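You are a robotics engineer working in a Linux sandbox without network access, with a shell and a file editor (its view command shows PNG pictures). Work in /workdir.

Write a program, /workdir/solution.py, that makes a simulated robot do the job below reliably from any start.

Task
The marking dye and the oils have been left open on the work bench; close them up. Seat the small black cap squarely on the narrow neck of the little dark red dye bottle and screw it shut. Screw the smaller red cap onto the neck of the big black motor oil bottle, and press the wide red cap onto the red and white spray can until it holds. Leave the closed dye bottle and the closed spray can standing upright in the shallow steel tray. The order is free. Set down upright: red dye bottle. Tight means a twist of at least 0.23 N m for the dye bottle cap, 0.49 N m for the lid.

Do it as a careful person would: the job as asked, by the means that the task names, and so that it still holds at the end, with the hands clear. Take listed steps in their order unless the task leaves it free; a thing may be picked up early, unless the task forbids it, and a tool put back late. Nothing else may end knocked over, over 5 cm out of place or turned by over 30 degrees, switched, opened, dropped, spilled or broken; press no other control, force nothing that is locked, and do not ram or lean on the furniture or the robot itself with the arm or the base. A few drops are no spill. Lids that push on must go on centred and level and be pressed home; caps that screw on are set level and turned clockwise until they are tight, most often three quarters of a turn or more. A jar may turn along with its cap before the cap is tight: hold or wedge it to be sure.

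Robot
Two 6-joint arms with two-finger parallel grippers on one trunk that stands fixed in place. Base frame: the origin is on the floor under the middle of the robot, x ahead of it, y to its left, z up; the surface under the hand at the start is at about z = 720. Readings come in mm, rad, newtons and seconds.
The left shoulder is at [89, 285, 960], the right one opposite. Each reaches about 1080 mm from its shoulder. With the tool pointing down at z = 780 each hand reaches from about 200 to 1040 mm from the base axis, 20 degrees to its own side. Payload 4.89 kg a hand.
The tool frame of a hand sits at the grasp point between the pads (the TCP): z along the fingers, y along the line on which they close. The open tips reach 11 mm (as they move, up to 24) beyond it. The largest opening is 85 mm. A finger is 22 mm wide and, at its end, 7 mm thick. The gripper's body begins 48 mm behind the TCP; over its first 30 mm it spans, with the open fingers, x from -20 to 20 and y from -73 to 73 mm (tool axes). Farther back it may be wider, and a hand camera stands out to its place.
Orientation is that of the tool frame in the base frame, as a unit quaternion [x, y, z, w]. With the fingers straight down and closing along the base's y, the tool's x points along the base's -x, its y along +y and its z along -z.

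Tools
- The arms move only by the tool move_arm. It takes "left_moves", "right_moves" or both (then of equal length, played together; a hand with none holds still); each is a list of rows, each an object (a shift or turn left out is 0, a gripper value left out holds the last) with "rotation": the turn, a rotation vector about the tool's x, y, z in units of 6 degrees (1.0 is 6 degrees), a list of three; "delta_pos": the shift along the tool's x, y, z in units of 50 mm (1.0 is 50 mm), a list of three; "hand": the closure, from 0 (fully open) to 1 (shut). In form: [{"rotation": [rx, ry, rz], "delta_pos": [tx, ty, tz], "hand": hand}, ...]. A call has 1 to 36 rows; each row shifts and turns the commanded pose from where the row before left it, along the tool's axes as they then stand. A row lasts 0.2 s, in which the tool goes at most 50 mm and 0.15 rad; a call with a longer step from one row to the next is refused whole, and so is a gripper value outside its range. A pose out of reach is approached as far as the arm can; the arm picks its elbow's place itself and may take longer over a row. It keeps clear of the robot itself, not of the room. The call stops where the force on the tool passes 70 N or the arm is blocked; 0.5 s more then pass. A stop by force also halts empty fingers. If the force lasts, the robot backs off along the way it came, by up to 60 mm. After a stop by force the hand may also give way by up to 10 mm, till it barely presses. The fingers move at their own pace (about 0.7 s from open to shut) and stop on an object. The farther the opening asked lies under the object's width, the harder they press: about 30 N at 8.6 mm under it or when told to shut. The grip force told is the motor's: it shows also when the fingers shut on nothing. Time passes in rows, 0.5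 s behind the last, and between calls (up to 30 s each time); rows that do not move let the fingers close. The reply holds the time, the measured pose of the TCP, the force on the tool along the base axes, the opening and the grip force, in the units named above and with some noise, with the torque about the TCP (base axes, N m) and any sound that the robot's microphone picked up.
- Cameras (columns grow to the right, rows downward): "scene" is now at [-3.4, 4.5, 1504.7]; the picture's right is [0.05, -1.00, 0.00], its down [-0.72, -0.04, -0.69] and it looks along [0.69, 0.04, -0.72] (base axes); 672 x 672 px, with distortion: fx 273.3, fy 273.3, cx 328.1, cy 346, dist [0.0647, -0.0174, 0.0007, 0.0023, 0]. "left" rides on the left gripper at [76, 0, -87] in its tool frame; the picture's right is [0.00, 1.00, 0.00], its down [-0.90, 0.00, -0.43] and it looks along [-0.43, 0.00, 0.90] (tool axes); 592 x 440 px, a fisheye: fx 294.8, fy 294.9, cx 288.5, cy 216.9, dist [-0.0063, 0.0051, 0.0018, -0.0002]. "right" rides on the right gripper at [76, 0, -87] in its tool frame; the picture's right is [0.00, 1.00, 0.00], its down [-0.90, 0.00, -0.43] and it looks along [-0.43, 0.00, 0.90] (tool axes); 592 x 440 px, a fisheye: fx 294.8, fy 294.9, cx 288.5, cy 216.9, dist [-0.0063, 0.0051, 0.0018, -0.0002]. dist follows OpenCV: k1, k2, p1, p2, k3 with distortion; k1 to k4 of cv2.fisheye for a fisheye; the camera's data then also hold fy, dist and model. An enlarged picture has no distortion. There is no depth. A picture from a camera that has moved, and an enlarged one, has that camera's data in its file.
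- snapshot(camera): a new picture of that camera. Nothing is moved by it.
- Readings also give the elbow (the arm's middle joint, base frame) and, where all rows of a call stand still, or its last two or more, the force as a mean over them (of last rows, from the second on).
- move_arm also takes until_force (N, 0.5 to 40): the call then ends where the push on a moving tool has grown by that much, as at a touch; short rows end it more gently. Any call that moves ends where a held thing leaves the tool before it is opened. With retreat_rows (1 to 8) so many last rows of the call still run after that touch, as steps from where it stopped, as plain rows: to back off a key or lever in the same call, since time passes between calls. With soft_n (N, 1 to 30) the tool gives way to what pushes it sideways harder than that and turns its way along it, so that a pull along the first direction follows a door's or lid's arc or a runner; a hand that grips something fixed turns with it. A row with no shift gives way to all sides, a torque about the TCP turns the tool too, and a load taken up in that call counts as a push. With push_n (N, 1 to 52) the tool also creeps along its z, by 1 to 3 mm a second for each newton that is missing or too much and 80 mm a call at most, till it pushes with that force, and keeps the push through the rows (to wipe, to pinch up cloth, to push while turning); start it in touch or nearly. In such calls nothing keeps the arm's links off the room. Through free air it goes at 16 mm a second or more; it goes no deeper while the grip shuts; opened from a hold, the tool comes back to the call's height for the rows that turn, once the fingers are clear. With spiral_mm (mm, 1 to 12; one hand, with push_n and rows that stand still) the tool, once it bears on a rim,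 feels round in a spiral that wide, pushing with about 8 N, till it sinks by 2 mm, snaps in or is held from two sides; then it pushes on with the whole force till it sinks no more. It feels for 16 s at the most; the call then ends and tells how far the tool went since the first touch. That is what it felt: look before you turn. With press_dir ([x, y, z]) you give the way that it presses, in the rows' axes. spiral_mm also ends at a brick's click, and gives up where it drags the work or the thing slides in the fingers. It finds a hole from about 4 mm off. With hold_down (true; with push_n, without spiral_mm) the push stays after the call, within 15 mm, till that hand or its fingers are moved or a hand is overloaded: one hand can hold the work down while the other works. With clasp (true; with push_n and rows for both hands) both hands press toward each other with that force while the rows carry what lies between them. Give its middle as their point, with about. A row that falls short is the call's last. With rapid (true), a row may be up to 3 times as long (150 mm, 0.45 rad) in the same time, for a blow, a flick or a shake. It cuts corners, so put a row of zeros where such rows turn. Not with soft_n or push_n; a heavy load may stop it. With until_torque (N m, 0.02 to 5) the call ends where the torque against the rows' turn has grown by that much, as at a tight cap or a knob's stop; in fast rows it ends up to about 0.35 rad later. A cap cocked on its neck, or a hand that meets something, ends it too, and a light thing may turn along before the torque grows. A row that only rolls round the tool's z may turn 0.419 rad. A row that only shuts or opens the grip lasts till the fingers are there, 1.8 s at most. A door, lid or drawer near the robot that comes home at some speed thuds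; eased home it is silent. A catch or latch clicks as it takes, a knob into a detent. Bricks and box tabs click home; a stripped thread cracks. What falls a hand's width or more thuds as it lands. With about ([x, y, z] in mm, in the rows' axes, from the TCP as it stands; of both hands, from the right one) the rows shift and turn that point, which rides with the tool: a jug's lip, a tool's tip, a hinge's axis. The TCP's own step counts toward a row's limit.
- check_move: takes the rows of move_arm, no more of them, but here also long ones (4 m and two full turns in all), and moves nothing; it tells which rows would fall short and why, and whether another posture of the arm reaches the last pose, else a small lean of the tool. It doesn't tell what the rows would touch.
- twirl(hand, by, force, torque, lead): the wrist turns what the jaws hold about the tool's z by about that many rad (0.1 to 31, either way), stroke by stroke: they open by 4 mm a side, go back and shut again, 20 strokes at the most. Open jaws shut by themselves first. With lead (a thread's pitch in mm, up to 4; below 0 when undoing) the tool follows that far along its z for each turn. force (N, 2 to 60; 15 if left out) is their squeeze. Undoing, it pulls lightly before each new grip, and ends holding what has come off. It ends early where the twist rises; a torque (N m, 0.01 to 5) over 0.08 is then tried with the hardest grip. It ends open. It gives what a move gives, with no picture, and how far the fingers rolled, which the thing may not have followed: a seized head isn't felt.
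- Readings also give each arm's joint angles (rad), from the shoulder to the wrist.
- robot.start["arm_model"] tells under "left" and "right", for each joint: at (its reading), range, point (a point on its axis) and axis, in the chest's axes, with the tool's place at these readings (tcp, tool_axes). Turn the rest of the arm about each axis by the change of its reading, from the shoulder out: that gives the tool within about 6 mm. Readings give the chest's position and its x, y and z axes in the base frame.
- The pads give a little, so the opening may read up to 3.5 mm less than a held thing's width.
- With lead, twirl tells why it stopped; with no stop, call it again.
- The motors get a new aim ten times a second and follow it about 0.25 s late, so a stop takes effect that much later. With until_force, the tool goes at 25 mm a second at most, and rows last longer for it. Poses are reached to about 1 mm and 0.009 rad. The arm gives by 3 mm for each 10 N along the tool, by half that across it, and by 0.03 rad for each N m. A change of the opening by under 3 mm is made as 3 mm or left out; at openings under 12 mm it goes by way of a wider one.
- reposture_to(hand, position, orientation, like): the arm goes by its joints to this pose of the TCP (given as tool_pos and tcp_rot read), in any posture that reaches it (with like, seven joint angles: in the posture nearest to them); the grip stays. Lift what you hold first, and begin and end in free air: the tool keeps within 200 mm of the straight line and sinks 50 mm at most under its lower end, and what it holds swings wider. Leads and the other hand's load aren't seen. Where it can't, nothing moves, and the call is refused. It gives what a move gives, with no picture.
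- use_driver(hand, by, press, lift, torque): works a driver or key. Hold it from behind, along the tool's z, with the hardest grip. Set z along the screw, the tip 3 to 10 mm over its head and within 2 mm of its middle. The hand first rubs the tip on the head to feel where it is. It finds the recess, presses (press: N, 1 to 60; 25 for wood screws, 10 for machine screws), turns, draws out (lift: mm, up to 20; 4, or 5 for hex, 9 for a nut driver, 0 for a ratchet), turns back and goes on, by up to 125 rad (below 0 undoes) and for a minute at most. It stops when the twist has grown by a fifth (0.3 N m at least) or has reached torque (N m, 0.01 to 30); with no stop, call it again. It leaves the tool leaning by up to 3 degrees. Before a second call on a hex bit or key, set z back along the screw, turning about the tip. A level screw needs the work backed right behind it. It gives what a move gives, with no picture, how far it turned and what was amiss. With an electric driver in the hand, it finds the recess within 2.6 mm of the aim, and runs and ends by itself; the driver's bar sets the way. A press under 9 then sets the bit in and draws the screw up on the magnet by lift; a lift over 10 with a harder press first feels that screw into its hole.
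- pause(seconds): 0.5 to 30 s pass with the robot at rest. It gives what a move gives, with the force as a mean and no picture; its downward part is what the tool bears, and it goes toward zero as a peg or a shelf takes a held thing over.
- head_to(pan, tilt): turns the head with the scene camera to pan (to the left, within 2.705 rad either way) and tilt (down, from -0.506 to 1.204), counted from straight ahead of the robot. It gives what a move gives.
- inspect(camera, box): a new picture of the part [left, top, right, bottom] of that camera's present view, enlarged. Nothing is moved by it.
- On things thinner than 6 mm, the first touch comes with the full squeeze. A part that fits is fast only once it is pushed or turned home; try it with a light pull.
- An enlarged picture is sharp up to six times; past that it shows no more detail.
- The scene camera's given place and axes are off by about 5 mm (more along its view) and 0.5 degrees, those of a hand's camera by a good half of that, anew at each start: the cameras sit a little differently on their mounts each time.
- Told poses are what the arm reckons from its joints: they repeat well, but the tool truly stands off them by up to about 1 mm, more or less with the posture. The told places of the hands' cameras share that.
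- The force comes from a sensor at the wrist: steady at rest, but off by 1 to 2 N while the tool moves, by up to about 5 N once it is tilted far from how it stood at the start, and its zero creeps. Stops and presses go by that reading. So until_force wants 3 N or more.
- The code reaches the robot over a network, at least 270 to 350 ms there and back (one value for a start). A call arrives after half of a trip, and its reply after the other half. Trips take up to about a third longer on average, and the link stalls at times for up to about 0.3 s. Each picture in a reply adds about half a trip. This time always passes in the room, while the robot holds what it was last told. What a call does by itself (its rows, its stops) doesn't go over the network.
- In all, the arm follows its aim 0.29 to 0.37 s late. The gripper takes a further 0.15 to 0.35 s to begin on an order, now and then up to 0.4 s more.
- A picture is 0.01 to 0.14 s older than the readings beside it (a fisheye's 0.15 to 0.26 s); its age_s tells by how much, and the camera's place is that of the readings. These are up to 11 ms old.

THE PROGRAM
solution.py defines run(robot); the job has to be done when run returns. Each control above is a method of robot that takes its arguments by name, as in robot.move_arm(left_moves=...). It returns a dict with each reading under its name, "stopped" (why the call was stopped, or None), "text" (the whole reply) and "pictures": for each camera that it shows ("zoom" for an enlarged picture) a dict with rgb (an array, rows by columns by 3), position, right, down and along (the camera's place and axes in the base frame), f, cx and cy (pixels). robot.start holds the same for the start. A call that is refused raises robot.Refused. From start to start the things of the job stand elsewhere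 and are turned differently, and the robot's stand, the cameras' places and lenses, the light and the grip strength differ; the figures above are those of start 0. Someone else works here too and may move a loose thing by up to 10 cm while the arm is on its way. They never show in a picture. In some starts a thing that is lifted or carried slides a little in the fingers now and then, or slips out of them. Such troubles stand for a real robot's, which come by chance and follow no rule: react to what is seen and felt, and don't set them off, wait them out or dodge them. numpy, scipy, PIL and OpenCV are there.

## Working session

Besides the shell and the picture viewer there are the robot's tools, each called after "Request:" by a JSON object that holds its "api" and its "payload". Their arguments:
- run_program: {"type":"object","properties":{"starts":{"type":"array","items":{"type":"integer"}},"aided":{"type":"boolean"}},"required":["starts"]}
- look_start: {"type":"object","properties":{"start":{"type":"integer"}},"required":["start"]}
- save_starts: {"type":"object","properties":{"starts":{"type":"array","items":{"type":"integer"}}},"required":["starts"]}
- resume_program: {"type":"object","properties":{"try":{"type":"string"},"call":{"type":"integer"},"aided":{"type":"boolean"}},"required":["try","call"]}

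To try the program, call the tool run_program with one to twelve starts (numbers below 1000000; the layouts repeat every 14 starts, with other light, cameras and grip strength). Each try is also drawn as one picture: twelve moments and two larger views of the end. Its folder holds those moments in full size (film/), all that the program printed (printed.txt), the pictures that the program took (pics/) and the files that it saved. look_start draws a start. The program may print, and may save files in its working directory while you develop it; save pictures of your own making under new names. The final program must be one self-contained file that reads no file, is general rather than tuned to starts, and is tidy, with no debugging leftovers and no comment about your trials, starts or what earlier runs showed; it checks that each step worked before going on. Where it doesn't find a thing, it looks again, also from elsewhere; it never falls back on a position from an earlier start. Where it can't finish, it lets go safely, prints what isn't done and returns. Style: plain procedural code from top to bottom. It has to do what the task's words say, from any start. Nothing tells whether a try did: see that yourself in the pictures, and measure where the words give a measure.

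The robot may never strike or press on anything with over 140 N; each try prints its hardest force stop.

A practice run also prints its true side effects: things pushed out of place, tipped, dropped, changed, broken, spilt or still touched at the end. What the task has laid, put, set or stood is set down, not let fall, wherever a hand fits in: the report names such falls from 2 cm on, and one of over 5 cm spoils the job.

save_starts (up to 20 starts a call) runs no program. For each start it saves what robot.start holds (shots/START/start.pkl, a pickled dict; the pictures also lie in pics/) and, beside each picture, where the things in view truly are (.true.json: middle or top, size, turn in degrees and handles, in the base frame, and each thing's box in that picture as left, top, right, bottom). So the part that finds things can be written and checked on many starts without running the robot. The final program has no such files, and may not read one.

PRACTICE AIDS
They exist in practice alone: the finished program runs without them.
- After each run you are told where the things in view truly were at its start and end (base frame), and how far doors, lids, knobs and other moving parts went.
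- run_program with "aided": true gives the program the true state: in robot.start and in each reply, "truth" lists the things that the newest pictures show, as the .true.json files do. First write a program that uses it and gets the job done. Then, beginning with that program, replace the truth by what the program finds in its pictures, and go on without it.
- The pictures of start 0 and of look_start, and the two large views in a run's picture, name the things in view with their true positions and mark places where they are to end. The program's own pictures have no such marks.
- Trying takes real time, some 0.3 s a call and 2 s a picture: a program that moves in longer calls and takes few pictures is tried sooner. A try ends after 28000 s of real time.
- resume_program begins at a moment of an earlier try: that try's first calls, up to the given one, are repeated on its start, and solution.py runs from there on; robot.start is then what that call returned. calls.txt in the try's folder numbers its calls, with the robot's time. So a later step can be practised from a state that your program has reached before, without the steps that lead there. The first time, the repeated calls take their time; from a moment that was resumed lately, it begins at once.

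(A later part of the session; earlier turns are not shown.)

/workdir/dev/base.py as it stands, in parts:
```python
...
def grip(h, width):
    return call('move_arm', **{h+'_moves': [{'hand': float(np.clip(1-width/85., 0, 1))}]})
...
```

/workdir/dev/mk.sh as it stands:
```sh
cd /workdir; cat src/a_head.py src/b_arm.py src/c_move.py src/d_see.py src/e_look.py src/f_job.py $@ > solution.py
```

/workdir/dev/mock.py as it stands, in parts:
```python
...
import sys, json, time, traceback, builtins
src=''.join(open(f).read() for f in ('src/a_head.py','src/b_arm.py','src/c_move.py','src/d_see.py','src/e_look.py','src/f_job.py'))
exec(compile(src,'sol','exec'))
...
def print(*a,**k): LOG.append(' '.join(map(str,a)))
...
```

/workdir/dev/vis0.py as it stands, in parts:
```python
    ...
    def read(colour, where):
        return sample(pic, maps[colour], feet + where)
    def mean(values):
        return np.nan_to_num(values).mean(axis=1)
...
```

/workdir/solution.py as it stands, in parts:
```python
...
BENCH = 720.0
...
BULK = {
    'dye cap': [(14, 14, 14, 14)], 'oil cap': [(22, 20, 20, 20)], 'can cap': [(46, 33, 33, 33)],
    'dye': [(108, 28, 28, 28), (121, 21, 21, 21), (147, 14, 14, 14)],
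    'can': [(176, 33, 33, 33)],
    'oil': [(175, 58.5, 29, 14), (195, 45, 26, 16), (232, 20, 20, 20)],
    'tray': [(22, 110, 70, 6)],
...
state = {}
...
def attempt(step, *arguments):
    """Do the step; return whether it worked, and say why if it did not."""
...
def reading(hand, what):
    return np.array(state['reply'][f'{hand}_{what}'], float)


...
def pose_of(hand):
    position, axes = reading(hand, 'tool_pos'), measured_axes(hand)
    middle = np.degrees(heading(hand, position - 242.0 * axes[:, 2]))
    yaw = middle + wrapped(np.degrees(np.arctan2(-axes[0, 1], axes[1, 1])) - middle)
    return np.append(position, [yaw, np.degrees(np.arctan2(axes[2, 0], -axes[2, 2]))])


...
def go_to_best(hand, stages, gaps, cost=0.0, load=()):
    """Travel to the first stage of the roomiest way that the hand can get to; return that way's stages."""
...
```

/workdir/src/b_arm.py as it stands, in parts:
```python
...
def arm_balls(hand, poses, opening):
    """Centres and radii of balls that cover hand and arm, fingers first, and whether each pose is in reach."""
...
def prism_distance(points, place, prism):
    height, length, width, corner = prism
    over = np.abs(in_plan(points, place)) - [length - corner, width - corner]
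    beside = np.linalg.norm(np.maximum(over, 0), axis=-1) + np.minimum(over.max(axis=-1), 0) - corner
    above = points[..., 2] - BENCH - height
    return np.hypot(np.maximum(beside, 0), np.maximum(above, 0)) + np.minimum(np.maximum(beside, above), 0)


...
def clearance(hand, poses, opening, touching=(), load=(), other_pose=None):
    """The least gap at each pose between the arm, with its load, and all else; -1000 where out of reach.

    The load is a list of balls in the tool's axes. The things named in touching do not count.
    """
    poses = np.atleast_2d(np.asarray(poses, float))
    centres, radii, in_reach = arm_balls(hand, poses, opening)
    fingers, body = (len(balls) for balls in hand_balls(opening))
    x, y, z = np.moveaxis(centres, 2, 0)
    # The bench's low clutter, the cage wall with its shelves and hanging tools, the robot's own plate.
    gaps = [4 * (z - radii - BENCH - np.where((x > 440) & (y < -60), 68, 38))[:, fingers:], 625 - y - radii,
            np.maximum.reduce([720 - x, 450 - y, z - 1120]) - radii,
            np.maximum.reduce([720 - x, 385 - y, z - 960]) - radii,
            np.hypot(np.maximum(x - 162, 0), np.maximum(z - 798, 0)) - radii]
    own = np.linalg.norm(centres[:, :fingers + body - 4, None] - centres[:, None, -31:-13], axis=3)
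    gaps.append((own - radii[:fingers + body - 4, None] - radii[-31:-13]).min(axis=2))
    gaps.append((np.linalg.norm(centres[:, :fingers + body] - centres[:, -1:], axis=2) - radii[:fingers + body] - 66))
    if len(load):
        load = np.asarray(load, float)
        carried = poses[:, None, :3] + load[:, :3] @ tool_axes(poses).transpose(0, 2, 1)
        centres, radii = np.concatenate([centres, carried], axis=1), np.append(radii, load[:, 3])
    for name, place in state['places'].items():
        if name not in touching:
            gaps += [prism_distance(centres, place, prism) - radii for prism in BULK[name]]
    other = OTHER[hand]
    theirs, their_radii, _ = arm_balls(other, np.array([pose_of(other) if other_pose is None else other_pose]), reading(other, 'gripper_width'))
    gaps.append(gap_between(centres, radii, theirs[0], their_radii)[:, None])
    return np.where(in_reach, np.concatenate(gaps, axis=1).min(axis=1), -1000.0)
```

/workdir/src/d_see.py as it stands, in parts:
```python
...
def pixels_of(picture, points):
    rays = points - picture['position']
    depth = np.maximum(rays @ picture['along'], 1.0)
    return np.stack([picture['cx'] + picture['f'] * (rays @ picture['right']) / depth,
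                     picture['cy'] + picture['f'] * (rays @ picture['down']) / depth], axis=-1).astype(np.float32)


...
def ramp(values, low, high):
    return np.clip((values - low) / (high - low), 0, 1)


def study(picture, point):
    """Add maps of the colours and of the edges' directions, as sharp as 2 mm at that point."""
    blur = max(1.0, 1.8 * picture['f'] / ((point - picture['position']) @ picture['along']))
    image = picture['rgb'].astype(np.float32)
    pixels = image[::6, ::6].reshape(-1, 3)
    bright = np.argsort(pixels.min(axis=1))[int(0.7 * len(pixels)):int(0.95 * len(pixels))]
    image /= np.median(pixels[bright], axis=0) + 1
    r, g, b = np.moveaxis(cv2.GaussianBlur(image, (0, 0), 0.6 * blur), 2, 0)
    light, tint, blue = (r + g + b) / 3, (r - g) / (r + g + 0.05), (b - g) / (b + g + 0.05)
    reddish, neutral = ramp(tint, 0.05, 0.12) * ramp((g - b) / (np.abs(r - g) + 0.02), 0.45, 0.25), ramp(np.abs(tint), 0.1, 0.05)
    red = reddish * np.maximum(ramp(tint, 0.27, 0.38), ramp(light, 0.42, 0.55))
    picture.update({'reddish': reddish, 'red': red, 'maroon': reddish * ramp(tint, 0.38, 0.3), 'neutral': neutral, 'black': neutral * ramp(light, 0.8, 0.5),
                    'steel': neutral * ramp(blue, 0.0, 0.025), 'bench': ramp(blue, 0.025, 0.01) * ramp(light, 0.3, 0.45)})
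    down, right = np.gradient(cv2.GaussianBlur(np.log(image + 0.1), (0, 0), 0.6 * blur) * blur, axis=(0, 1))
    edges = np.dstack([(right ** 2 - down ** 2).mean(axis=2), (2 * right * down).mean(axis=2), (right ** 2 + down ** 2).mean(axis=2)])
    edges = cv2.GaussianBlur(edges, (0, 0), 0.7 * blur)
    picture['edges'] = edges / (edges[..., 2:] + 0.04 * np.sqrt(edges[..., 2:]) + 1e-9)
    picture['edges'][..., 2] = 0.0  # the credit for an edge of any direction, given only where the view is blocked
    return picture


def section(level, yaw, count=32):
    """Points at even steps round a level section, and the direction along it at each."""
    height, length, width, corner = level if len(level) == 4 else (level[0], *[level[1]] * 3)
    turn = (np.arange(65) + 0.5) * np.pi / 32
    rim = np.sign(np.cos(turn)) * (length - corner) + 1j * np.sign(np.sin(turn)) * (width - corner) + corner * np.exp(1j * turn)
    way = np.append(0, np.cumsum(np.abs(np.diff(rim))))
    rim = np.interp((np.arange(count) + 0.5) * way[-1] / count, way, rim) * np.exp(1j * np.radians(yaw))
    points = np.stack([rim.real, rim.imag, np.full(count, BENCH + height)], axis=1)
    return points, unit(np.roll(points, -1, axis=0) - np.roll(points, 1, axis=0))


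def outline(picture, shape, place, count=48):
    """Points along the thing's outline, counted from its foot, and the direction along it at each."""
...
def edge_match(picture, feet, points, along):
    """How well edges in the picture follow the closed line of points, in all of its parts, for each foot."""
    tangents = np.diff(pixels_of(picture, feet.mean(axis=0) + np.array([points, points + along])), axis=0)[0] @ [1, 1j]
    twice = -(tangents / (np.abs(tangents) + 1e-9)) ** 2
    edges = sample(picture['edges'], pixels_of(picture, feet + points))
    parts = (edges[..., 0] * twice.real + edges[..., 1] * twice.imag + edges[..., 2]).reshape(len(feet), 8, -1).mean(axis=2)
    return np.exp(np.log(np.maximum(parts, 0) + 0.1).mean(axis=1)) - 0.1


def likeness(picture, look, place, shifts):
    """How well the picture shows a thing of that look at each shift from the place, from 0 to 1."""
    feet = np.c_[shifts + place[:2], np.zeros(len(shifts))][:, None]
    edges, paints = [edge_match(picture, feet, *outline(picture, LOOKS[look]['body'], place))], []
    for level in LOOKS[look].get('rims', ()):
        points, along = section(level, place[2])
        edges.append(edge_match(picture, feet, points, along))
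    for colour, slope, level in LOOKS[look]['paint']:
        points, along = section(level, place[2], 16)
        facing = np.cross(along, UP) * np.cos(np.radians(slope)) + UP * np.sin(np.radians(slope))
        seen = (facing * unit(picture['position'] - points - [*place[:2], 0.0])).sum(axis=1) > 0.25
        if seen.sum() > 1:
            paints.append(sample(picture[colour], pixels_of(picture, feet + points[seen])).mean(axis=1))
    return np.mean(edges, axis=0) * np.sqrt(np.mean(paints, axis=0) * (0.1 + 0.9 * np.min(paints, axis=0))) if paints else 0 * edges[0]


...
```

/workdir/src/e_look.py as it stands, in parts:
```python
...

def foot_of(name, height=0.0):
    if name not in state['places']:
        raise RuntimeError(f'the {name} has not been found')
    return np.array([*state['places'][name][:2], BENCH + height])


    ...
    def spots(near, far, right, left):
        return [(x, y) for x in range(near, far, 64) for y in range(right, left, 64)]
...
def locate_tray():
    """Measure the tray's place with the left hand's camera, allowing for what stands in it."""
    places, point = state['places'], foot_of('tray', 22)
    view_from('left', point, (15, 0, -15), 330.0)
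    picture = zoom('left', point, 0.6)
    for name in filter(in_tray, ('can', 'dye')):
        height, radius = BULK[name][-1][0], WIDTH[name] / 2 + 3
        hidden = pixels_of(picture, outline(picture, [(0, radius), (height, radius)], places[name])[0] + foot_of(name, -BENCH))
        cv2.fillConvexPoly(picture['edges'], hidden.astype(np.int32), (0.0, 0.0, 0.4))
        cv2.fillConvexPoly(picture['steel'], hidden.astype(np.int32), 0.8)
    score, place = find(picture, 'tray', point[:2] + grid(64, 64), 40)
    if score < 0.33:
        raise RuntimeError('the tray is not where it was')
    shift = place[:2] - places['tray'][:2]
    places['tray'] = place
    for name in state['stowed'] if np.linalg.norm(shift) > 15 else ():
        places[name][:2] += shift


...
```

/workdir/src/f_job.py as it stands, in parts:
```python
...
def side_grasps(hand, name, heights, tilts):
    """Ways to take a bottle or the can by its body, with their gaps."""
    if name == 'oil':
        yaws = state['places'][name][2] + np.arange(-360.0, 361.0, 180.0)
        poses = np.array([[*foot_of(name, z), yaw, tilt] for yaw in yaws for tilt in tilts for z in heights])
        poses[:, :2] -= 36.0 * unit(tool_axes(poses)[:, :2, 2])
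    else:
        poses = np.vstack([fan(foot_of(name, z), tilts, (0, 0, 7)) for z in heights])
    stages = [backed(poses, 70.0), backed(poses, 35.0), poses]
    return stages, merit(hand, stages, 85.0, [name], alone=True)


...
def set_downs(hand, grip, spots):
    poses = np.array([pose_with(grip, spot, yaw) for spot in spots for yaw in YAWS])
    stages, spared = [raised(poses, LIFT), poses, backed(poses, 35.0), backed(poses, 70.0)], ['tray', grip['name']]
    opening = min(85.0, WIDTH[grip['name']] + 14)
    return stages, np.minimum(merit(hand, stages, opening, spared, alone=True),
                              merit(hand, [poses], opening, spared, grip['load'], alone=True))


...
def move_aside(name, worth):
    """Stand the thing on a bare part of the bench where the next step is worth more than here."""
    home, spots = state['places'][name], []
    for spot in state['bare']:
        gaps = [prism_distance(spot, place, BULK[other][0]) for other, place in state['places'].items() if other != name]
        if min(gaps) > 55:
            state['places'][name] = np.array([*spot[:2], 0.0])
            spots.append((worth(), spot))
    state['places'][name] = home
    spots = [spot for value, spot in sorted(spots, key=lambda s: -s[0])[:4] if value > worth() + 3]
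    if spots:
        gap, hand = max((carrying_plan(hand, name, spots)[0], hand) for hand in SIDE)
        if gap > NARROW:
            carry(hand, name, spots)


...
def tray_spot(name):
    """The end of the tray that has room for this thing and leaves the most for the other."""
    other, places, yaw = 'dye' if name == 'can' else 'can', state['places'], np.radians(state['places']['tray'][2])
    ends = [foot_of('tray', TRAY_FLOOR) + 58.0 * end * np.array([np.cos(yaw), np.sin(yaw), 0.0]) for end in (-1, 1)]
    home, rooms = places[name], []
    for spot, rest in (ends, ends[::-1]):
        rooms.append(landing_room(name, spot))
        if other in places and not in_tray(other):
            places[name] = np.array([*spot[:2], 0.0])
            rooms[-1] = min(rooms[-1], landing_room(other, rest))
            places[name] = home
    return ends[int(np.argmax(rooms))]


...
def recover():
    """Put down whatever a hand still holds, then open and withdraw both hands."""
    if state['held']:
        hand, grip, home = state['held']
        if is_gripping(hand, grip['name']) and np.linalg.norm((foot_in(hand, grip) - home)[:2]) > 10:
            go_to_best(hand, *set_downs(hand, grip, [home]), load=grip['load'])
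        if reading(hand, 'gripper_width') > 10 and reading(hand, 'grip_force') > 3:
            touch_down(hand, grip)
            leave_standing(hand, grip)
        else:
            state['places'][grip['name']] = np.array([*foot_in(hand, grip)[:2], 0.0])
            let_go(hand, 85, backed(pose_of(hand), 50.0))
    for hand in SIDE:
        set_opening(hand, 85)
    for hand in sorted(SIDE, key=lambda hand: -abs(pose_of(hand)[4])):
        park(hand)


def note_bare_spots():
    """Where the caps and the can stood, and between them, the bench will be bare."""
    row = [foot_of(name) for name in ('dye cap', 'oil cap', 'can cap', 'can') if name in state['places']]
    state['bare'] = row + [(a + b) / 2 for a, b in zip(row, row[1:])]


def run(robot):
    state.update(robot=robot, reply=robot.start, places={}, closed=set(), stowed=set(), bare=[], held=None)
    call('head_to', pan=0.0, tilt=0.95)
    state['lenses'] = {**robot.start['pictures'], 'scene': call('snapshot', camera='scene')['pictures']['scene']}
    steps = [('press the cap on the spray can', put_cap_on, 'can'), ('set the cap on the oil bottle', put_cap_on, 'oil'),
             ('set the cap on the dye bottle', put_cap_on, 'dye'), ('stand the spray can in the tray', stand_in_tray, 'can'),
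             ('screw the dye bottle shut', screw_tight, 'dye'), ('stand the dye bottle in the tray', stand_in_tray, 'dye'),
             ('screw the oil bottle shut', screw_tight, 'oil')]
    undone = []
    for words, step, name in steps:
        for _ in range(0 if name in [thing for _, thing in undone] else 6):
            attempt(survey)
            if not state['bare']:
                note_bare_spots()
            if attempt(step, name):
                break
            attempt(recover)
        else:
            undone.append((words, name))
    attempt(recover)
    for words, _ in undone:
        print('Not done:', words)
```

```bash
cd /workdir; python - <<'EOF'
def sub(a, b):
    global s
    assert s.count(a) == 1, a
    s = s.replace(a, b)
s = open('src/b_arm.py').read()
sub("""    theirs, their_radii, _ = arm_balls(other, np.array([pose_of(other) if other_pose is None else other_pose]), reading(other, 'gripper_width'))
""", """    other_pose = pose_of(other) if other_pose is None else other_pose
    theirs, their_radii, _ = arm_balls(other, np.array([other_pose]), reading(other, 'gripper_width'))
""")
open('src/b_arm.py', 'w').write(s)

s = open('src/d_see.py').read()
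sub("""    reddish, neutral = ramp(tint, 0.05, 0.12) * ramp((g - b) / (np.abs(r - g) + 0.02), 0.45, 0.25), ramp(np.abs(tint), 0.1, 0.05)
    red = reddish * np.maximum(ramp(tint, 0.27, 0.38), ramp(light, 0.42, 0.55))
    picture.update({'reddish': reddish, 'red': red, 'maroon': reddish * ramp(tint, 0.38, 0.3), 'neutral': neutral, 'black': neutral * ramp(light, 0.8, 0.5),
                    'steel': neutral * ramp(blue, 0.0, 0.025), 'bench': ramp(blue, 0.025, 0.01) * ramp(light, 0.3, 0.45)})
""", """    picture['reddish'] = reddish = ramp(tint, 0.05, 0.12) * ramp((g - b) / (np.abs(r - g) + 0.02), 0.45, 0.25)
    picture['neutral'] = neutral = ramp(np.abs(tint), 0.1, 0.05)
    picture['red'] = reddish * np.maximum(ramp(tint, 0.27, 0.38), ramp(light, 0.42, 0.55))
    picture['maroon'] = reddish * ramp(tint, 0.38, 0.3)
    picture['black'] = neutral * ramp(light, 0.8, 0.5)
    picture['steel'] = neutral * ramp(blue, 0.0, 0.025)
    picture['bench'] = ramp(blue, 0.025, 0.01) * ramp(light, 0.3, 0.45)
""")
sub("""    edges = np.dstack([(right ** 2 - down ** 2).mean(axis=2), (2 * right * down).mean(axis=2), (right ** 2 + down ** 2).mean(axis=2)])
""", """    edges = np.stack([right ** 2 - down ** 2, 2 * right * down, right ** 2 + down ** 2], axis=2).mean(axis=3)
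""")
sub("""    rim = np.sign(np.cos(turn)) * (length - corner) + 1j * np.sign(np.sin(turn)) * (width - corner) + corner * np.exp(1j * turn)
""", """    rim = np.sign(np.cos(turn)) * (length - corner) + 1j * np.sign(np.sin(turn)) * (width - corner)
    rim += corner * np.exp(1j * turn)
""")
sub("""    parts = (edges[..., 0] * twice.real + edges[..., 1] * twice.imag + edges[..., 2]).reshape(len(feet), 8, -1).mean(axis=2)
""", """    agreement = edges[..., 0] * twice.real + edges[..., 1] * twice.imag + edges[..., 2]
    parts = agreement.reshape(len(feet), 8, -1).mean(axis=2)
""")
sub("""    return np.mean(edges, axis=0) * np.sqrt(np.mean(paints, axis=0) * (0.1 + 0.9 * np.min(paints, axis=0))) if paints else 0 * edges[0]
""", """    if not paints:
        return np.zeros(len(shifts))
    return np.mean(edges, axis=0) * np.sqrt(np.mean(paints, axis=0) * (0.1 + 0.9 * np.min(paints, axis=0)))
""")
open('src/d_see.py', 'w').write(s)

s = open('src/e_look.py').read()
sub("""        hidden = pixels_of(picture, outline(picture, [(0, radius), (height, radius)], places[name])[0] + foot_of(name, -BENCH))
        cv2.fillConvexPoly(picture['edges'], hidden.astype(np.int32), (0.0, 0.0, 0.4))
        cv2.fillConvexPoly(picture['steel'], hidden.astype(np.int32), 0.8)
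""", """        points, _ = outline(picture, [(0, radius), (height, radius)], places[name])
        hidden = pixels_of(picture, points + foot_of(name, -BENCH)).astype(np.int32)
        cv2.fillConvexPoly(picture['edges'], hidden, (0.0, 0.0, 0.4))
        cv2.fillConvexPoly(picture['steel'], hidden, 0.8)
""")
sub("""def foot_of(name, height=0.0):
    if name not in state['places']:
        raise RuntimeError(f'the {name} has not been found')
    return np.array([*state['places'][name][:2], BENCH + height])
""", """def place_of(name):
    if name not in state['places']:
        raise RuntimeError(f'the {name} has not been found')
    return state['places'][name]


def foot_of(name, height=0.0):
    return np.array([*place_of(name)[:2], BENCH + height])
""")
open('src/e_look.py', 'w').write(s)

s = open('src/f_job.py').read()
sub("""    home, spots = state['places'][name], []
    for spot in state['bare']:
        gaps = [prism_distance(spot, place, BULK[other][0]) for other, place in state['places'].items() if other != name]
        if min(gaps) > 55:
            state['places'][name] = np.array([*spot[:2], 0.0])
            spots.append((worth(), spot))
    state['places'][name] = home
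""", """    places, home, spots = state['places'], place_of(name), []
    for spot in state['bare']:
        if all(prism_distance(spot, places[other], BULK[other][0]) > 55 for other in places if other != name):
            places[name] = np.array([*spot[:2], 0.0])
            spots.append((worth(), spot))
    places[name] = home
""")
sub("""    other, places, yaw = 'dye' if name == 'can' else 'can', state['places'], np.radians(state['places']['tray'][2])
""", """    other, places, yaw = 'dye' if name == 'can' else 'can', state['places'], np.radians(place_of('tray')[2])
""")
sub("home, rooms = places[name], []", "home, rooms = place_of(name), []")
sub("yaws = state['places'][name][2] + np.arange", "yaws = place_of(name)[2] + np.arange")
sub("""            go_to_best(hand, *set_downs(hand, grip, [home]), load=grip['load'])
""", """            attempt(go_to_best, hand, *set_downs(hand, grip, [home]), 0.0, grip['load'])
""")
sub("""    steps = [('press the cap on the spray can', put_cap_on, 'can'), ('set the cap on the oil bottle', put_cap_on, 'oil'),
             ('set the cap on the dye bottle', put_cap_on, 'dye'), ('stand the spray can in the tray', stand_in_tray, 'can'),
             ('screw the dye bottle shut', screw_tight, 'dye'), ('stand the dye bottle in the tray', stand_in_tray, 'dye'),
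             ('screw the oil bottle shut', screw_tight, 'oil')]
    undone = []
    for words, step, name in steps:
        for _ in range(0 if name in [thing for _, thing in undone] else 6):
            attempt(survey)
            if not state['bare']:
                note_bare_spots()
            if attempt(step, name):
                break
            attempt(recover)
        else:
            undone.append((words, name))
    attempt(recover)
    for words, _ in undone:
        print('Not done:', words)
""", """    steps = [('press the cap on the spray can', put_cap_on, 'can'),
             ('set the cap on the oil bottle', put_cap_on, 'oil'),
             ('set the cap on the dye bottle', put_cap_on, 'dye'),
             ('stand the spray can in the tray', stand_in_tray, 'can'),
             ('screw the dye bottle shut', screw_tight, 'dye'),
             ('stand the dye bottle in the tray', stand_in_tray, 'dye'),
             ('screw the oil bottle shut', screw_tight, 'oil')]
    given_up = set()
    for words, step, name in steps:
        if name in given_up or not persevere(step, name):
            given_up.add(name)
            print('Not done:', words)
    attempt(recover)
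""")
sub("""def run(robot):
""", """def persevere(step, name):
    \"\"\"Look the bench over and do the step, afresh after each mishap; return whether it was done.\"\"\"
    for _ in range(6):
        attempt(survey)
        if not state['bare']:
            note_bare_spots()
        if attempt(step, name):
            return True
        attempt(recover)
    return False


def run(robot):
""")
open('src/f_job.py', 'w').write(s)
EOF
awk 'length > 120 {print FILENAME": "FNR": "$0}' src/*.py; python dev/t7.py | head -3; (python dev/mock.py 14:34:2 > /tmp/m0.txt 2>&1 & python dev/mock.py 15:34:2 > /tmp/m1.txt 2>&1; wait); cat /tmp/m0.txt /tmp/m1.txt | tr -d "'" | cut -c1-170; sh dev/mk.sh; python -m pyflakes solution.py 2>&1 | head
```

```text
can  -60   0 | closed can  10 0.17 (at0 0.05) can   2 0.28 (at0 0.25) | strip 0 0.2 at0 0.2
can  -60   8 | closed can  24 0.24 (at0 0.06) can  10 0.24 (at0 0.21) | strip 8 7.3 at0 23.0
can  -60  16 | closed can  32 0.31 (at0 0.06) can  10 0.17 (at0 0.10) | strip 15 7.9 at0 42.6
14 can->[ 452. -314.] ok [r0, r0, l0, l-70/114, r-45/79, aside, dye r/100, l-45/79, oil l/280] sim 843 calls 278 cpu 13
16 can cap->[ 229. -136.] ok [r0, r0, l0, l62/103, dye l/100, l-45/79, oil r/280] sim 751 calls 245 cpu 7
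18 oil->[ 419. -104.] ok [r0, r0, l0, l-60/112, dye l/100, l-45/79, oil l/280] sim 758 calls 248 cpu 8
20 oil->[361.  77.] ok [r0, l0, l0, l-60/112, dye l/100, l-45/79, oil l/280] sim 770 calls 248 cpu 11
22 can->[ 324. -179.] ok [r7, r0, l14, l-60/112, dye l/100, l-45/79, oil r/280] sim 748 calls 245 cpu 10
24 oil cap->[ 267. -103.] ok [r0, r-14, l-22, l-60/112, dye l/100, l-45/79, oil l/280] sim 759 calls 247 cpu 10
26 can->[417. -58.] ok [r-0, l0, l-14, l-60/112, dye l/100, l-45/79, oil l/280] sim 776 calls 248 cpu 11
28 dye->[578. 248.] ok [r0, r0, l0, l-60/112, r-45/79, aside, dye r/100, l-45/79, oil l/280] sim 839 calls 279 cpu 16
30 dye->[294. 293.] ok [r0, r0, l0, l62/103, dye l/100, l-45/79, oil r/280] sim 752 calls 244 cpu 8
32 oil->[ 401. -110.] ok [r0, r0, l0, l-60/112, dye l/100, l-45/79, oil l/280] sim 761 calls 249 cpu 8
15 oil->[365.  16.] ok [r0, l0, l-0, l-60/112, dye l/100, l-45/79, oil l/280] sim 780 calls 250 cpu 10
17 dye->[332. 165.] ok [r0, r-14, l0, l-60/112, dye l/100, l-45/79, oil l/280] sim 774 calls 250 cpu 8
19 can cap->[ 358. -115.] ok [r0, l0, l0, l-60/112, dye l/50, l-45/79, oil l/280] sim 795 calls 265 cpu 8
21 dye cap->[434. 191.] ok [r-14, r0, l0, l-60/112, dye l/100, l-45/79, oil l/280] sim 758 calls 248 cpu 9
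23 dye->[358. 178.] ok [r-0, r0, l7, l-60/112, dye l/100, l-45/79, oil l/280] sim 764 calls 247 cpu 9
25 can cap->[333. -60.] ok [r0, r-7, l0, l-60/112, dye l/100, l-45/79, oil l/280] sim 757 calls 246 cpu 8
27 dye->[301. 270.] ok [r0, l0, l-22, l-60/112, dye l/100, l-45/79, oil l/280] sim 768 calls 247 cpu 11
29 oil->[336. 120.] ok [r0, l0, l0, l-60/112, dye r/50, l-45/79, oil l/280] sim 791 calls 264 cpu 8
31 can cap->[ 247. -129.] ok [r-0, r-14, l0, l-60/112, dye l/100, l-45/79, oil l/280] sim 771 calls 249 cpu 9
33 oil->[426. 124.] ok [r0, l0, l-7, l-60/112, dye r/50, l-45/79, oil l/280] sim 797 calls 264 cpu 8
python3.13: No module named pyflakes
```

Request:
{"api": "run_program", "payload": {"starts": [100,101,102,103,104,105,106,107,108,109,110,111], "aided": false}}

```text
start 100: the program ran to its end; ended at 1458 s after 773 calls; force stops 0; side effects: none; picture: runs/034_start100/film.png
truly, at the start (base frame, mm): marking dye bottle middle [335.0, 273.0, 789.0], turned 95.0 degrees; steel parts tray middle [799.0, 208.0, 731.0], turned 95.0 degrees; motor oil bottle middle [365.0, -15.0, 831.0], turned -115.0 degrees; penetrating oil can middle [326.0, -181.0, 801.0], turned 97.0 degrees; worn dressing stone middle [765.0, 575.0, 1059.0], turned -65.0 degrees; worn dressing stone middle [780.0, 650.0, 1055.0], turned -100.0 degrees; worn dressing stone middle [865.0, 605.0, 1057.0], turned -55.0 degrees; grease tin lid middle [765.0, 662.0, 926.0], turned -90.0 degrees; long tee wrench middle [753.0, 504.0, 790.0], turned -104.0 degrees; middle tee wrench middle [830.0, 494.0, 805.0], turned -52.0 degrees; grease tin middle [765.0, 662.0, 867.0], turned -90.0 degrees; sanding drum middle [945.0, 572.0, 1051.0], turned -90.0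 degrees; wad of cotton waste middle [935.0, 571.0, 951.0]; short tee wrench middle [898.0, 498.0, 828.0], turned -28.0 degrees; steel pipe foot middle [640.0, -150.0, 759.0], turned -90.0 degrees; sanding drum middle [940.0, 665.0, 1065.0], turned -90.0 degrees
truly, at the end (base frame, mm): marking dye bottle middle [802.0, 145.0, 793.0], turned 95.0 degrees; steel parts tray middle [799.0, 208.0, 731.0], turned 95.0 degrees; motor oil bottle middle [364.0, -14.0, 831.0], turned -115.0 degrees; penetrating oil can middle [321.0, -178.0, 801.0], turned 98.0 degrees; lid middle [321.0, -178.0, 873.0], turned -83.0 degrees; worn dressing stone middle [765.0, 575.0, 1059.0], turned -65.0 degrees; steel tee bracket middle [515.0, -280.0, 757.0], turned -86.0 degrees; earth magnet middle [648.0, -426.0, 755.0], turned -115.0 degrees; lid middle [364.0, -14.0, 936.0], turned 9.0 degrees; drive wheel middle [650.0, -665.0, 850.0], turned to 0.0 degrees (shut 0.0, open 360.0)
truly, parts that move: drive wheel turns from 0 (shut) to 360 (open) degrees: 0 at the start, 0 to 0 on the way, 0 at the end; bench scale tare button slides from 0 (shut) to 2 (open) mm: -0 at the start, -0 to -0 on the way, -0 at the end
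stand_in_tray: the can has slid down in the fingers
stand_in_tray: the can has slid down in the fingers
stand_in_tray: the can has slid down in the fingers
stand_in_tray: the can has slid down in the fingers
stand_in_tray: the can has slid down in the fingers
stand_in_tray: the can has slid down in the fingers
Not done: stand the spray can in the tray
stand_in_tray: the dye has slid down in the fingers
stand_in_tray: the dye has slid down in the fingers

start 101: the program ran to its end; ended at 981 s after 498 calls; force stops 0; side effects: none; picture: runs/034_start101/film.png
truly, at the start (base frame, mm): marking dye bottle middle [293.0, 103.0, 789.0], turned 18.0 degrees; steel parts tray middle [797.0, 202.0, 731.0], turned 112.0 degrees; motor oil bottle middle [362.0, -115.0, 831.0], turned -65.0 degrees; penetrating oil can middle [259.0, -250.0, 801.0], turned -62.0 degrees; steel tee bracket middle [565.0, -330.0, 757.0], turned -86.0 degrees; wire brush middle [530.0, 15.0, 740.0], turned 0.0 degrees; bench scale middle [505.0, 190.0, 729.0], turned -90.0 degrees; bench scale tare button middle [419.0, 135.0, 739.0], slid to -0.0 (shut 0.0, open 2.0); steel base plate middle [695.0, -335.0, 736.0], turned -93.0 degrees; earth magnet middle [698.0, -476.0, 755.0], turned -115.0 degrees; steel pipe foot middle [690.0, -200.0, 759.0], turned -90.0 degrees; pliers middle [547.0, -73.0, 728.0], turned 5.0 degrees; worn dressing stone middle [815.0, 525.0, 1059.0], turned -65.0 degrees
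truly, at the end (base frame, mm): marking dye bottle middle [774.0, 255.0, 793.0], turned -12.0 degrees; steel parts tray middle [797.0, 202.0, 731.0], turned 112.0 degrees; motor oil bottle middle [363.0, -115.0, 831.0], turned -65.0 degrees; penetrating oil can middle [818.0, 149.0, 805.0], turned 89.0 degrees; lid middle [363.0, -115.0, 936.0], turned 7.0 degrees; steel tee bracket middle [565.0, -330.0, 757.0], turned -86.0 degrees; worn dressing stone middle [815.0, 525.0, 1059.0], turned -65.0 degrees
truly, parts that move: bench scale tare button slides from 0 (shut) to 2 (open) mm: -0 at the start, -0 to -0 on the way, -0 at the end

start 102: the program ran to its end; ended at 1062 s after 542 calls; force stops 0; side effects: none; picture: runs/034_start102/film.png
truly, at the start (base frame, mm): marking dye bottle middle [380.0, 252.0, 789.0], turned 131.0 degrees; steel parts tray middle [863.0, 234.0, 731.0], turned 1.0 degrees; motor oil bottle middle [377.0, -145.0, 831.0], turned 96.0 degrees; penetrating oil can middle [410.0, -267.0, 801.0], turned 86.0 degrees; bench scale tare button middle [488.0, 135.0, 739.0], slid to -0.0 (shut 0.0, open 2.0); bench scale middle [574.0, 190.0, 729.0], turned -90.0 degrees
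truly, at the end (base frame, mm): marking dye bottle middle [809.0, 232.0, 793.0], turned 131.0 degrees; steel parts tray middle [863.0, 234.0, 731.0], turned 1.0 degrees; motor oil bottle middle [376.0, -145.0, 831.0], turned 95.0 degrees; penetrating oil can middle [928.0, 237.0, 805.0], turned 38.0 degrees; lid middle [376.0, -145.0, 936.0], turned 5.0 degrees; steel tee bracket middle [615.0, -330.0, 757.0], turned -86.0 degrees
truly, parts that move: bench scale tare button slides from 0 (shut) to 2 (open) mm: -0 at the start, -0 to -0 on the way, -0 at the end; feed slide switch turns from 0 (shut) to 90 (open) degrees: 0 at the start, 0 to 0 on the way, 0 at the end

start 103: the program ran to its end; ended at 1550 s after 886 calls; force stops 0; side effects: lubricant tipped; picture: runs/034_start103/film.png
truly, at the start (base frame, mm): marking dye bottle middle [352.0, 244.0, 789.0], turned 35.0 degrees; steel parts tray middle [847.0, 251.0, 731.0], turned -81.0 degrees; motor oil bottle middle [428.0, 49.0, 831.0], turned 75.0 degrees; penetrating oil can middle [422.0, -363.0, 801.0], turned -84.0 degrees; bench scale tare button middle [522.0, 185.0, 739.0], slid to -0.0 (shut 0.0, open 2.0); bench scale middle [608.0, 240.0, 729.0], turned -90.0 degrees; steel tee bracket middle [565.0, -280.0, 757.0], turned -86.0 degrees; steel pipe foot middle [690.0, -150.0, 759.0], turned -90.0 degrees; worn dressing stone middle [815.0, 575.0, 1059.0], turned -65.0 degrees; wire brush middle [633.0, 65.0, 740.0], turned 0.0 degrees
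truly, at the end (base frame, mm): marking dye bottle middle [838.0, 313.0, 793.0], turned 36.0 degrees; steel parts tray middle [847.0, 251.0, 731.0], turned -81.0 degrees; motor oil bottle middle [428.0, 50.0, 831.0], turned 74.0 degrees; penetrating oil can middle [262.0, -269.0, 753.0], turned 81.0 degrees; steel tee bracket middle [565.0, -280.0, 757.0], turned -86.0 degrees
truly, parts that move: bench scale tare button slides from 0 (shut) to 2 (open) mm: -0 at the start, -0 to -0 on the way, -0 at the end; drive wheel turns from 0 (shut) to 360 (open) degrees: 0 at the start, 0 to 0 on the way, 0 at the end; torch trigger slides from 0 (shut) to 5 (open) mm: -0 at the start, -0 to -0 on the way, -0 at the end; bench grinder start button slides from 0 (shut) to 5 (open) mm: -0 at the start, -0 to -0 on the way, -0 at the end
stand_in_tray: the left hand was stopped: stopped in row 13 (left hand): the held thing left the tool; the commanded pose is now the measured one
stand_in_tray: the can is not where it was
stand_in_tray: the can is not where it was
stand_in_tray: the can is not where it was
stand_in_tray: the can is not where it was
stand_in_tray: the can is not where it was
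Not done: stand the spray can in the tray
screw_tight: the oil was missed

start 104: the program ran to its end; ended at 1370 s after 703 calls; force stops 0; side effects: none; picture: runs/034_start104/film.png
truly, at the start (base frame, mm): marking dye bottle middle [268.0, 288.0, 789.0], turned -84.0 degrees; steel parts tray middle [827.0, 184.0, 731.0], turned -86.0 degrees; motor oil bottle middle [320.0, 57.0, 831.0], turned 64.0 degrees; penetrating oil can middle [380.0, -105.0, 801.0], turned 109.0 degrees; worn dressing stone middle [815.0, 575.0, 1059.0], turned -65.0 degrees; steel pipe foot middle [690.0, -150.0, 759.0], turned -90.0 degrees; pliers middle [572.0, -23.0, 728.0], turned 5.0 degrees; steel tee bracket middle [565.0, -280.0, 757.0], turned -86.0 degrees; wire brush middle [555.0, 65.0, 740.0], turned 0.0 degrees; worn dressing stone middle [830.0, 650.0, 1055.0], turned -100.0 degrees; steel base plate middle [695.0, -285.0, 736.0], turned -93.0 degrees; steel lug middle [810.0, -180.0, 735.0], turned -75.0 degrees; worn dressing stone middle [915.0, 605.0, 1057.0], turned -55.0 degrees; grease tin lid middle [815.0, 662.0, 926.0], turned -90.0 degrees
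truly, at the end (base frame, mm): marking dye bottle middle [831.0, 130.0, 793.0], turned -83.0 degrees; steel parts tray middle [827.0, 184.0, 731.0], turned -86.0 degrees; motor oil bottle middle [317.0, 55.0, 831.0], turned 64.0 degrees; penetrating oil can middle [382.0, -106.0, 801.0], turned 113.0 degrees; lid middle [382.0, -106.0, 873.0], turned -96.0 degrees; steel tee bracket middle [565.0, -280.0, 757.0], turned -86.0 degrees
truly, parts that move: bench scale tare button slides from 0 (shut) to 2 (open) mm: -0 at the start, -0 to -0 on the way, -0 at the end
stand_in_tray: the can has slid down in the fingers
stand_in_tray: the can has slid down in the fingers
stand_in_tray: the can has slid down in the fingers
stand_in_tray: the can has slid down in the fingers
stand_in_tray: the can has slid down in the fingers
stand_in_tray: the can has slid down in the fingers
Not done: stand the spray can in the tray

start 105: the program ran to its end; ended at 953 s after 537 calls; force stops 0; side effects: none; picture: runs/034_start105/film.png
truly, at the start (base frame, mm): marking dye bottle middle [264.0, 204.0, 789.0], turned -90.0 degrees; steel parts tray middle [878.0, 250.0, 731.0], turned 92.0 degrees; motor oil bottle middle [455.0, -84.0, 831.0], turned 128.0 degrees; penetrating oil can middle [383.0, -218.0, 801.0], turned 12.0 degrees; steel tee bracket middle [615.0, -280.0, 757.0], turned -86.0 degrees; steel base plate middle [745.0, -285.0, 736.0], turned -93.0 degrees; earth magnet middle [748.0, -426.0, 755.0], turned -115.0 degrees; steel pipe foot middle [740.0, -150.0, 759.0], turned -90.0 degrees; worn dressing stone middle [865.0, 575.0, 1059.0], turned -65.0 degrees; steel lug middle [860.0, -180.0, 735.0], turned -75.0 degrees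; angle iron offcut middle [875.0, -350.0, 735.0], turned -96.0 degrees; bench scale tare button middle [562.0, 185.0, 739.0], slid to -0.0 (shut 0.0, open 2.0); bench scale middle [648.0, 240.0, 729.0], turned -90.0 degrees; pliers middle [690.0, -23.0, 728.0], turned 5.0 degrees
truly, at the end (base frame, mm): marking dye bottle middle [884.0, 191.0, 793.0], turned -91.0 degrees; steel parts tray middle [878.0, 250.0, 731.0], turned 92.0 degrees; motor oil bottle middle [456.0, -84.0, 831.0], turned 127.0 degrees; penetrating oil can middle [882.0, 307.0, 805.0], turned 83.0 degrees; lid middle [456.0, -84.0, 936.0], turned 7.0 degrees; steel tee bracket middle [615.0, -280.0, 757.0], turned -86.0 degrees
truly, parts that move: bench scale tare button slides from 0 (shut) to 2 (open) mm: -0 at the start, -0 to -0 on the way, -0 at the end

start 106: the program ran to its end; ended at 1058 s after 549 calls; force stops 0; side effects: none; picture: runs/034_start106/film.png
truly, at the start (base frame, mm): marking dye bottle middle [312.0, 133.0, 789.0], turned 2.0 degrees; steel parts tray middle [831.0, 167.0, 731.0], turned -99.0 degrees; motor oil bottle middle [388.0, -51.0, 831.0], turned 26.0 degrees; penetrating oil can middle [310.0, -222.0, 801.0], turned 74.0 degrees; steel tee bracket middle [565.0, -280.0, 757.0], turned -86.0 degrees; bench scale middle [526.0, 240.0, 729.0], turned -90.0 degrees; bench scale tare button middle [440.0, 185.0, 739.0], slid to -0.0 (shut 0.0, open 2.0); steel pipe foot middle [690.0, -150.0, 759.0], turned -90.0 degrees; steel base plate middle [695.0, -285.0, 736.0], turned -93.0 degrees; wire brush middle [551.0, 65.0, 740.0], turned 0.0 degrees; pliers middle [568.0, -23.0, 728.0], turned 5.0 degrees
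truly, at the end (base frame, mm): marking dye bottle middle [841.0, 223.0, 793.0], turned -50.0 degrees; steel parts tray middle [831.0, 167.0, 731.0], turned -99.0 degrees; motor oil bottle middle [389.0, -51.0, 831.0], turned 26.0 degrees; penetrating oil can middle [824.0, 103.0, 805.0], turned -168.0 degrees; lid middle [389.0, -51.0, 936.0], turned 11.0 degrees; steel tee bracket middle [565.0, -280.0, 757.0], turned -86.0 degrees; worn dressing stone middle [815.0, 575.0, 1059.0], turned -65.0 degrees
truly, parts that move: bench scale tare button slides from 0 (shut) to 2 (open) mm: -0 at the start, -0 to -0 on the way, -0 at the end
stand_in_tray: the can has slid down in the fingers

start 107: the program ran to its end; ended at 940 s after 493 calls; force stops 0; side effects: none; picture: runs/034_start107/film.png
truly, at the start (base frame, mm): marking dye bottle middle [388.0, 215.0, 789.0], turned -12.0 degrees; steel parts tray middle [844.0, 160.0, 731.0], turned -94.0 degrees; motor oil bottle middle [412.0, -117.0, 831.0], turned 82.0 degrees; penetrating oil can middle [228.0, -239.0, 801.0], turned -36.0 degrees; bench scale tare button middle [503.0, 135.0, 739.0], slid to -0.0 (shut 0.0, open 2.0); bench scale middle [589.0, 190.0, 729.0], turned -90.0 degrees; wire brush middle [614.0, 15.0, 740.0], turned 0.0 degrees; steel tee bracket middle [565.0, -330.0, 757.0], turned -86.0 degrees; dye bottle cap middle [309.0, 100.0, 727.0], turned -90.0 degrees; steel pipe foot middle [690.0, -200.0, 759.0], turned -90.0 degrees
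truly, at the end (base frame, mm): marking dye bottle middle [850.0, 223.0, 793.0], turned -22.0 degrees; steel parts tray middle [844.0, 160.0, 731.0], turned -94.0 degrees; motor oil bottle middle [412.0, -117.0, 831.0], turned 82.0 degrees; penetrating oil can middle [839.0, 105.0, 805.0], turned 24.0 degrees; lid middle [412.0, -117.0, 936.0], turned 9.0 degrees; steel tee bracket middle [565.0, -330.0, 757.0], turned -86.0 degrees; worn dressing stone middle [815.0, 525.0, 1059.0], turned -65.0 degrees
truly, parts that move: bench scale tare button slides from 0 (shut) to 2 (open) mm: -0 at the start, -0 to -0 on the way, -0 at the end

start 108: the program ran to its end; ended at 1163 s after 646 calls; force stops 0; side effects: none; picture: runs/034_start108/film.png
truly, at the start (base frame, mm): marking dye bottle middle [293.0, 159.0, 789.0], turned -167.0 degrees; steel parts tray middle [830.0, 156.0, 731.0], turned -179.0 degrees; motor oil bottle middle [349.0, -44.0, 831.0], turned 87.0 degrees; penetrating oil can middle [415.0, -371.0, 801.0], turned 88.0 degrees; bench scale tare button middle [508.0, 85.0, 739.0], slid to -0.0 (shut 0.0, open 2.0); bench scale middle [594.0, 140.0, 729.0], turned -90.0 degrees; steel tee bracket middle [565.0, -380.0, 757.0], turned -86.0 degrees; worn dressing stone middle [815.0, 475.0, 1059.0], turned -65.0 degrees; steel pipe foot middle [690.0, -250.0, 759.0], turned -90.0 degrees; lid middle [294.0, -190.0, 743.0], turned -90.0 degrees; wire brush middle [619.0, -35.0, 740.0], turned 0.0 degrees; pliers middle [636.0, -123.0, 728.0], turned 5.0 degrees
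truly, at the end (base frame, mm): marking dye bottle middle [772.0, 151.0, 793.0], turned -168.0 degrees; steel parts tray middle [830.0, 156.0, 731.0], turned -179.0 degrees; motor oil bottle middle [350.0, -44.0, 831.0], turned 87.0 degrees; penetrating oil can middle [889.0, 157.0, 805.0], turned -142.0 degrees; steel tee bracket middle [565.0, -380.0, 757.0], turned -86.0 degrees; lid middle [350.0, -44.0, 936.0], turned 8.0 degrees; worn dressing stone middle [815.0, 475.0, 1059.0], turned -65.0 degrees
truly, parts that move: bench scale tare button slides from 0 (shut) to 2 (open) mm: -0 at the start, -0 to -0 on the way, -0 at the end; drive wheel turns from 0 (shut) to 360 (open) degrees: 0 at the start, 0 to 0 on the way, 0 at the end
measure: the oil cap could not be measured
measure: the can cap could not be measured

start 109: the program ran to its end; ended at 979 s after 530 calls; force stops 0; side effects: none; picture: runs/034_start109/film.png
truly, at the start (base frame, mm): marking dye bottle middle [464.0, 227.0, 789.0], turned -85.0 degrees; steel parts tray middle [968.0, 115.0, 731.0], turned 165.0 degrees; motor oil bottle middle [449.0, -20.0, 831.0], turned -80.0 degrees; penetrating oil can middle [388.0, -198.0, 801.0], turned -114.0 degrees; bench scale tare button middle [571.0, 185.0, 739.0], slid to -0.0 (shut 0.0, open 2.0); dye bottle cap middle [377.0, 150.0, 727.0], turned -90.0 degrees; bench scale middle [657.0, 240.0, 729.0], turned -90.0 degrees; lid middle [357.0, -90.0, 743.0], turned -90.0 degrees; steel tee bracket middle [715.0, -280.0, 757.0], turned -86.0 degrees
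truly, at the end (base frame, mm): marking dye bottle middle [910.0, 133.0, 793.0], turned -86.0 degrees; steel parts tray middle [968.0, 115.0, 731.0], turned 165.0 degrees; motor oil bottle middle [449.0, -19.0, 831.0], turned -80.0 degrees; penetrating oil can middle [1023.0, 105.0, 805.0], turned -73.0 degrees; lid middle [449.0, -19.0, 936.0], turned 8.0 degrees
truly, parts that move: bench scale tare button slides from 0 (shut) to 2 (open) mm: -0 at the start, -0 to -0 on the way, -0 at the end

start 110: the program ran to its end; ended at 1047 s after 537 calls; force stops 0; side effects: none; picture: runs/034_start110/film.png
truly, at the start (base frame, mm): marking dye bottle middle [318.0, 268.0, 789.0], turned 28.0 degrees; steel parts tray middle [898.0, 152.0, 731.0], turned 101.0 degrees; motor oil bottle middle [424.0, 53.0, 831.0], turned 144.0 degrees; penetrating oil can middle [413.0, -102.0, 801.0], turned -155.0 degrees; pliers middle [652.0, 23.0, 728.0], turned 5.0 degrees; bench scale tare button middle [524.0, 231.0, 739.0], slid to -0.0 (shut 0.0, open 2.0); bench scale middle [610.0, 286.0, 729.0], turned -90.0 degrees; steel pipe foot middle [740.0, -150.0, 759.0], turned -90.0 degrees; wire brush middle [635.0, 111.0, 740.0], turned 0.0 degrees; steel tee bracket middle [615.0, -280.0, 757.0], turned -86.0 degrees; lid middle [310.0, -44.0, 743.0], turned -90.0 degrees; dye bottle cap middle [330.0, 196.0, 727.0], turned -90.0 degrees
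truly, at the end (base frame, mm): marking dye bottle middle [886.0, 210.0, 793.0], turned -25.0 degrees; steel parts tray middle [898.0, 152.0, 731.0], turned 101.0 degrees; motor oil bottle middle [422.0, 54.0, 831.0], turned 144.0 degrees; penetrating oil can middle [908.0, 92.0, 805.0], turned 174.0 degrees; steel tee bracket middle [615.0, -280.0, 757.0], turned -86.0 degrees
truly, parts that move: bench scale tare button slides from 0 (shut) to 2 (open) mm: -0 at the start, -0 to -0 on the way, -0 at the end
put_cap_on: the left hand was stopped: stopped in row 10 (left hand): the held thing left the tool; the commanded pose is now the measured one

start 111: the program ran to its end; ended at 1078 s after 564 calls; force stops 0; side effects: none; picture: runs/034_start111/film.png
truly, at the start (base frame, mm): marking dye bottle middle [263.0, 187.0, 789.0], turned -9.0 degrees; steel parts tray middle [900.0, 184.0, 731.0], turned -86.0 degrees; motor oil bottle middle [409.0, 84.0, 831.0], turned 102.0 degrees; penetrating oil can middle [466.0, -104.0, 801.0], turned -46.0 degrees; steel tee bracket middle [615.0, -330.0, 757.0], turned -86.0 degrees; steel pipe foot middle [740.0, -200.0, 759.0], turned -90.0 degrees; bench scale tare button middle [524.0, 183.0, 739.0], slid to -0.0 (shut 0.0, open 2.0); pliers middle [652.0, -25.0, 728.0], turned 5.0 degrees; lid middle [310.0, -92.0, 743.0], turned -90.0 degrees; bench scale middle [610.0, 238.0, 729.0], turned -90.0 degrees; steel base plate middle [745.0, -335.0, 736.0], turned -93.0 degrees; wire brush middle [635.0, 63.0, 740.0], turned 0.0 degrees
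truly, at the end (base frame, mm): marking dye bottle middle [899.0, 244.0, 793.0], turned -87.0 degrees; steel parts tray middle [900.0, 184.0, 731.0], turned -86.0 degrees; motor oil bottle middle [409.0, 84.0, 831.0], turned 101.0 degrees; penetrating oil can middle [906.0, 120.0, 805.0], turned -75.0 degrees; steel tee bracket middle [615.0, -330.0, 757.0], turned -86.0 degrees
truly, parts that move: bench scale tare button slides from 0 (shut) to 2 (open) mm: -0 at the start, -0 to -0 on the way, -0 at the end
```

```bash
cd /workdir; cp solution.py dev/old/clean_034.py; cp -r src dev/old/src_034
```

```text
(no output)
```

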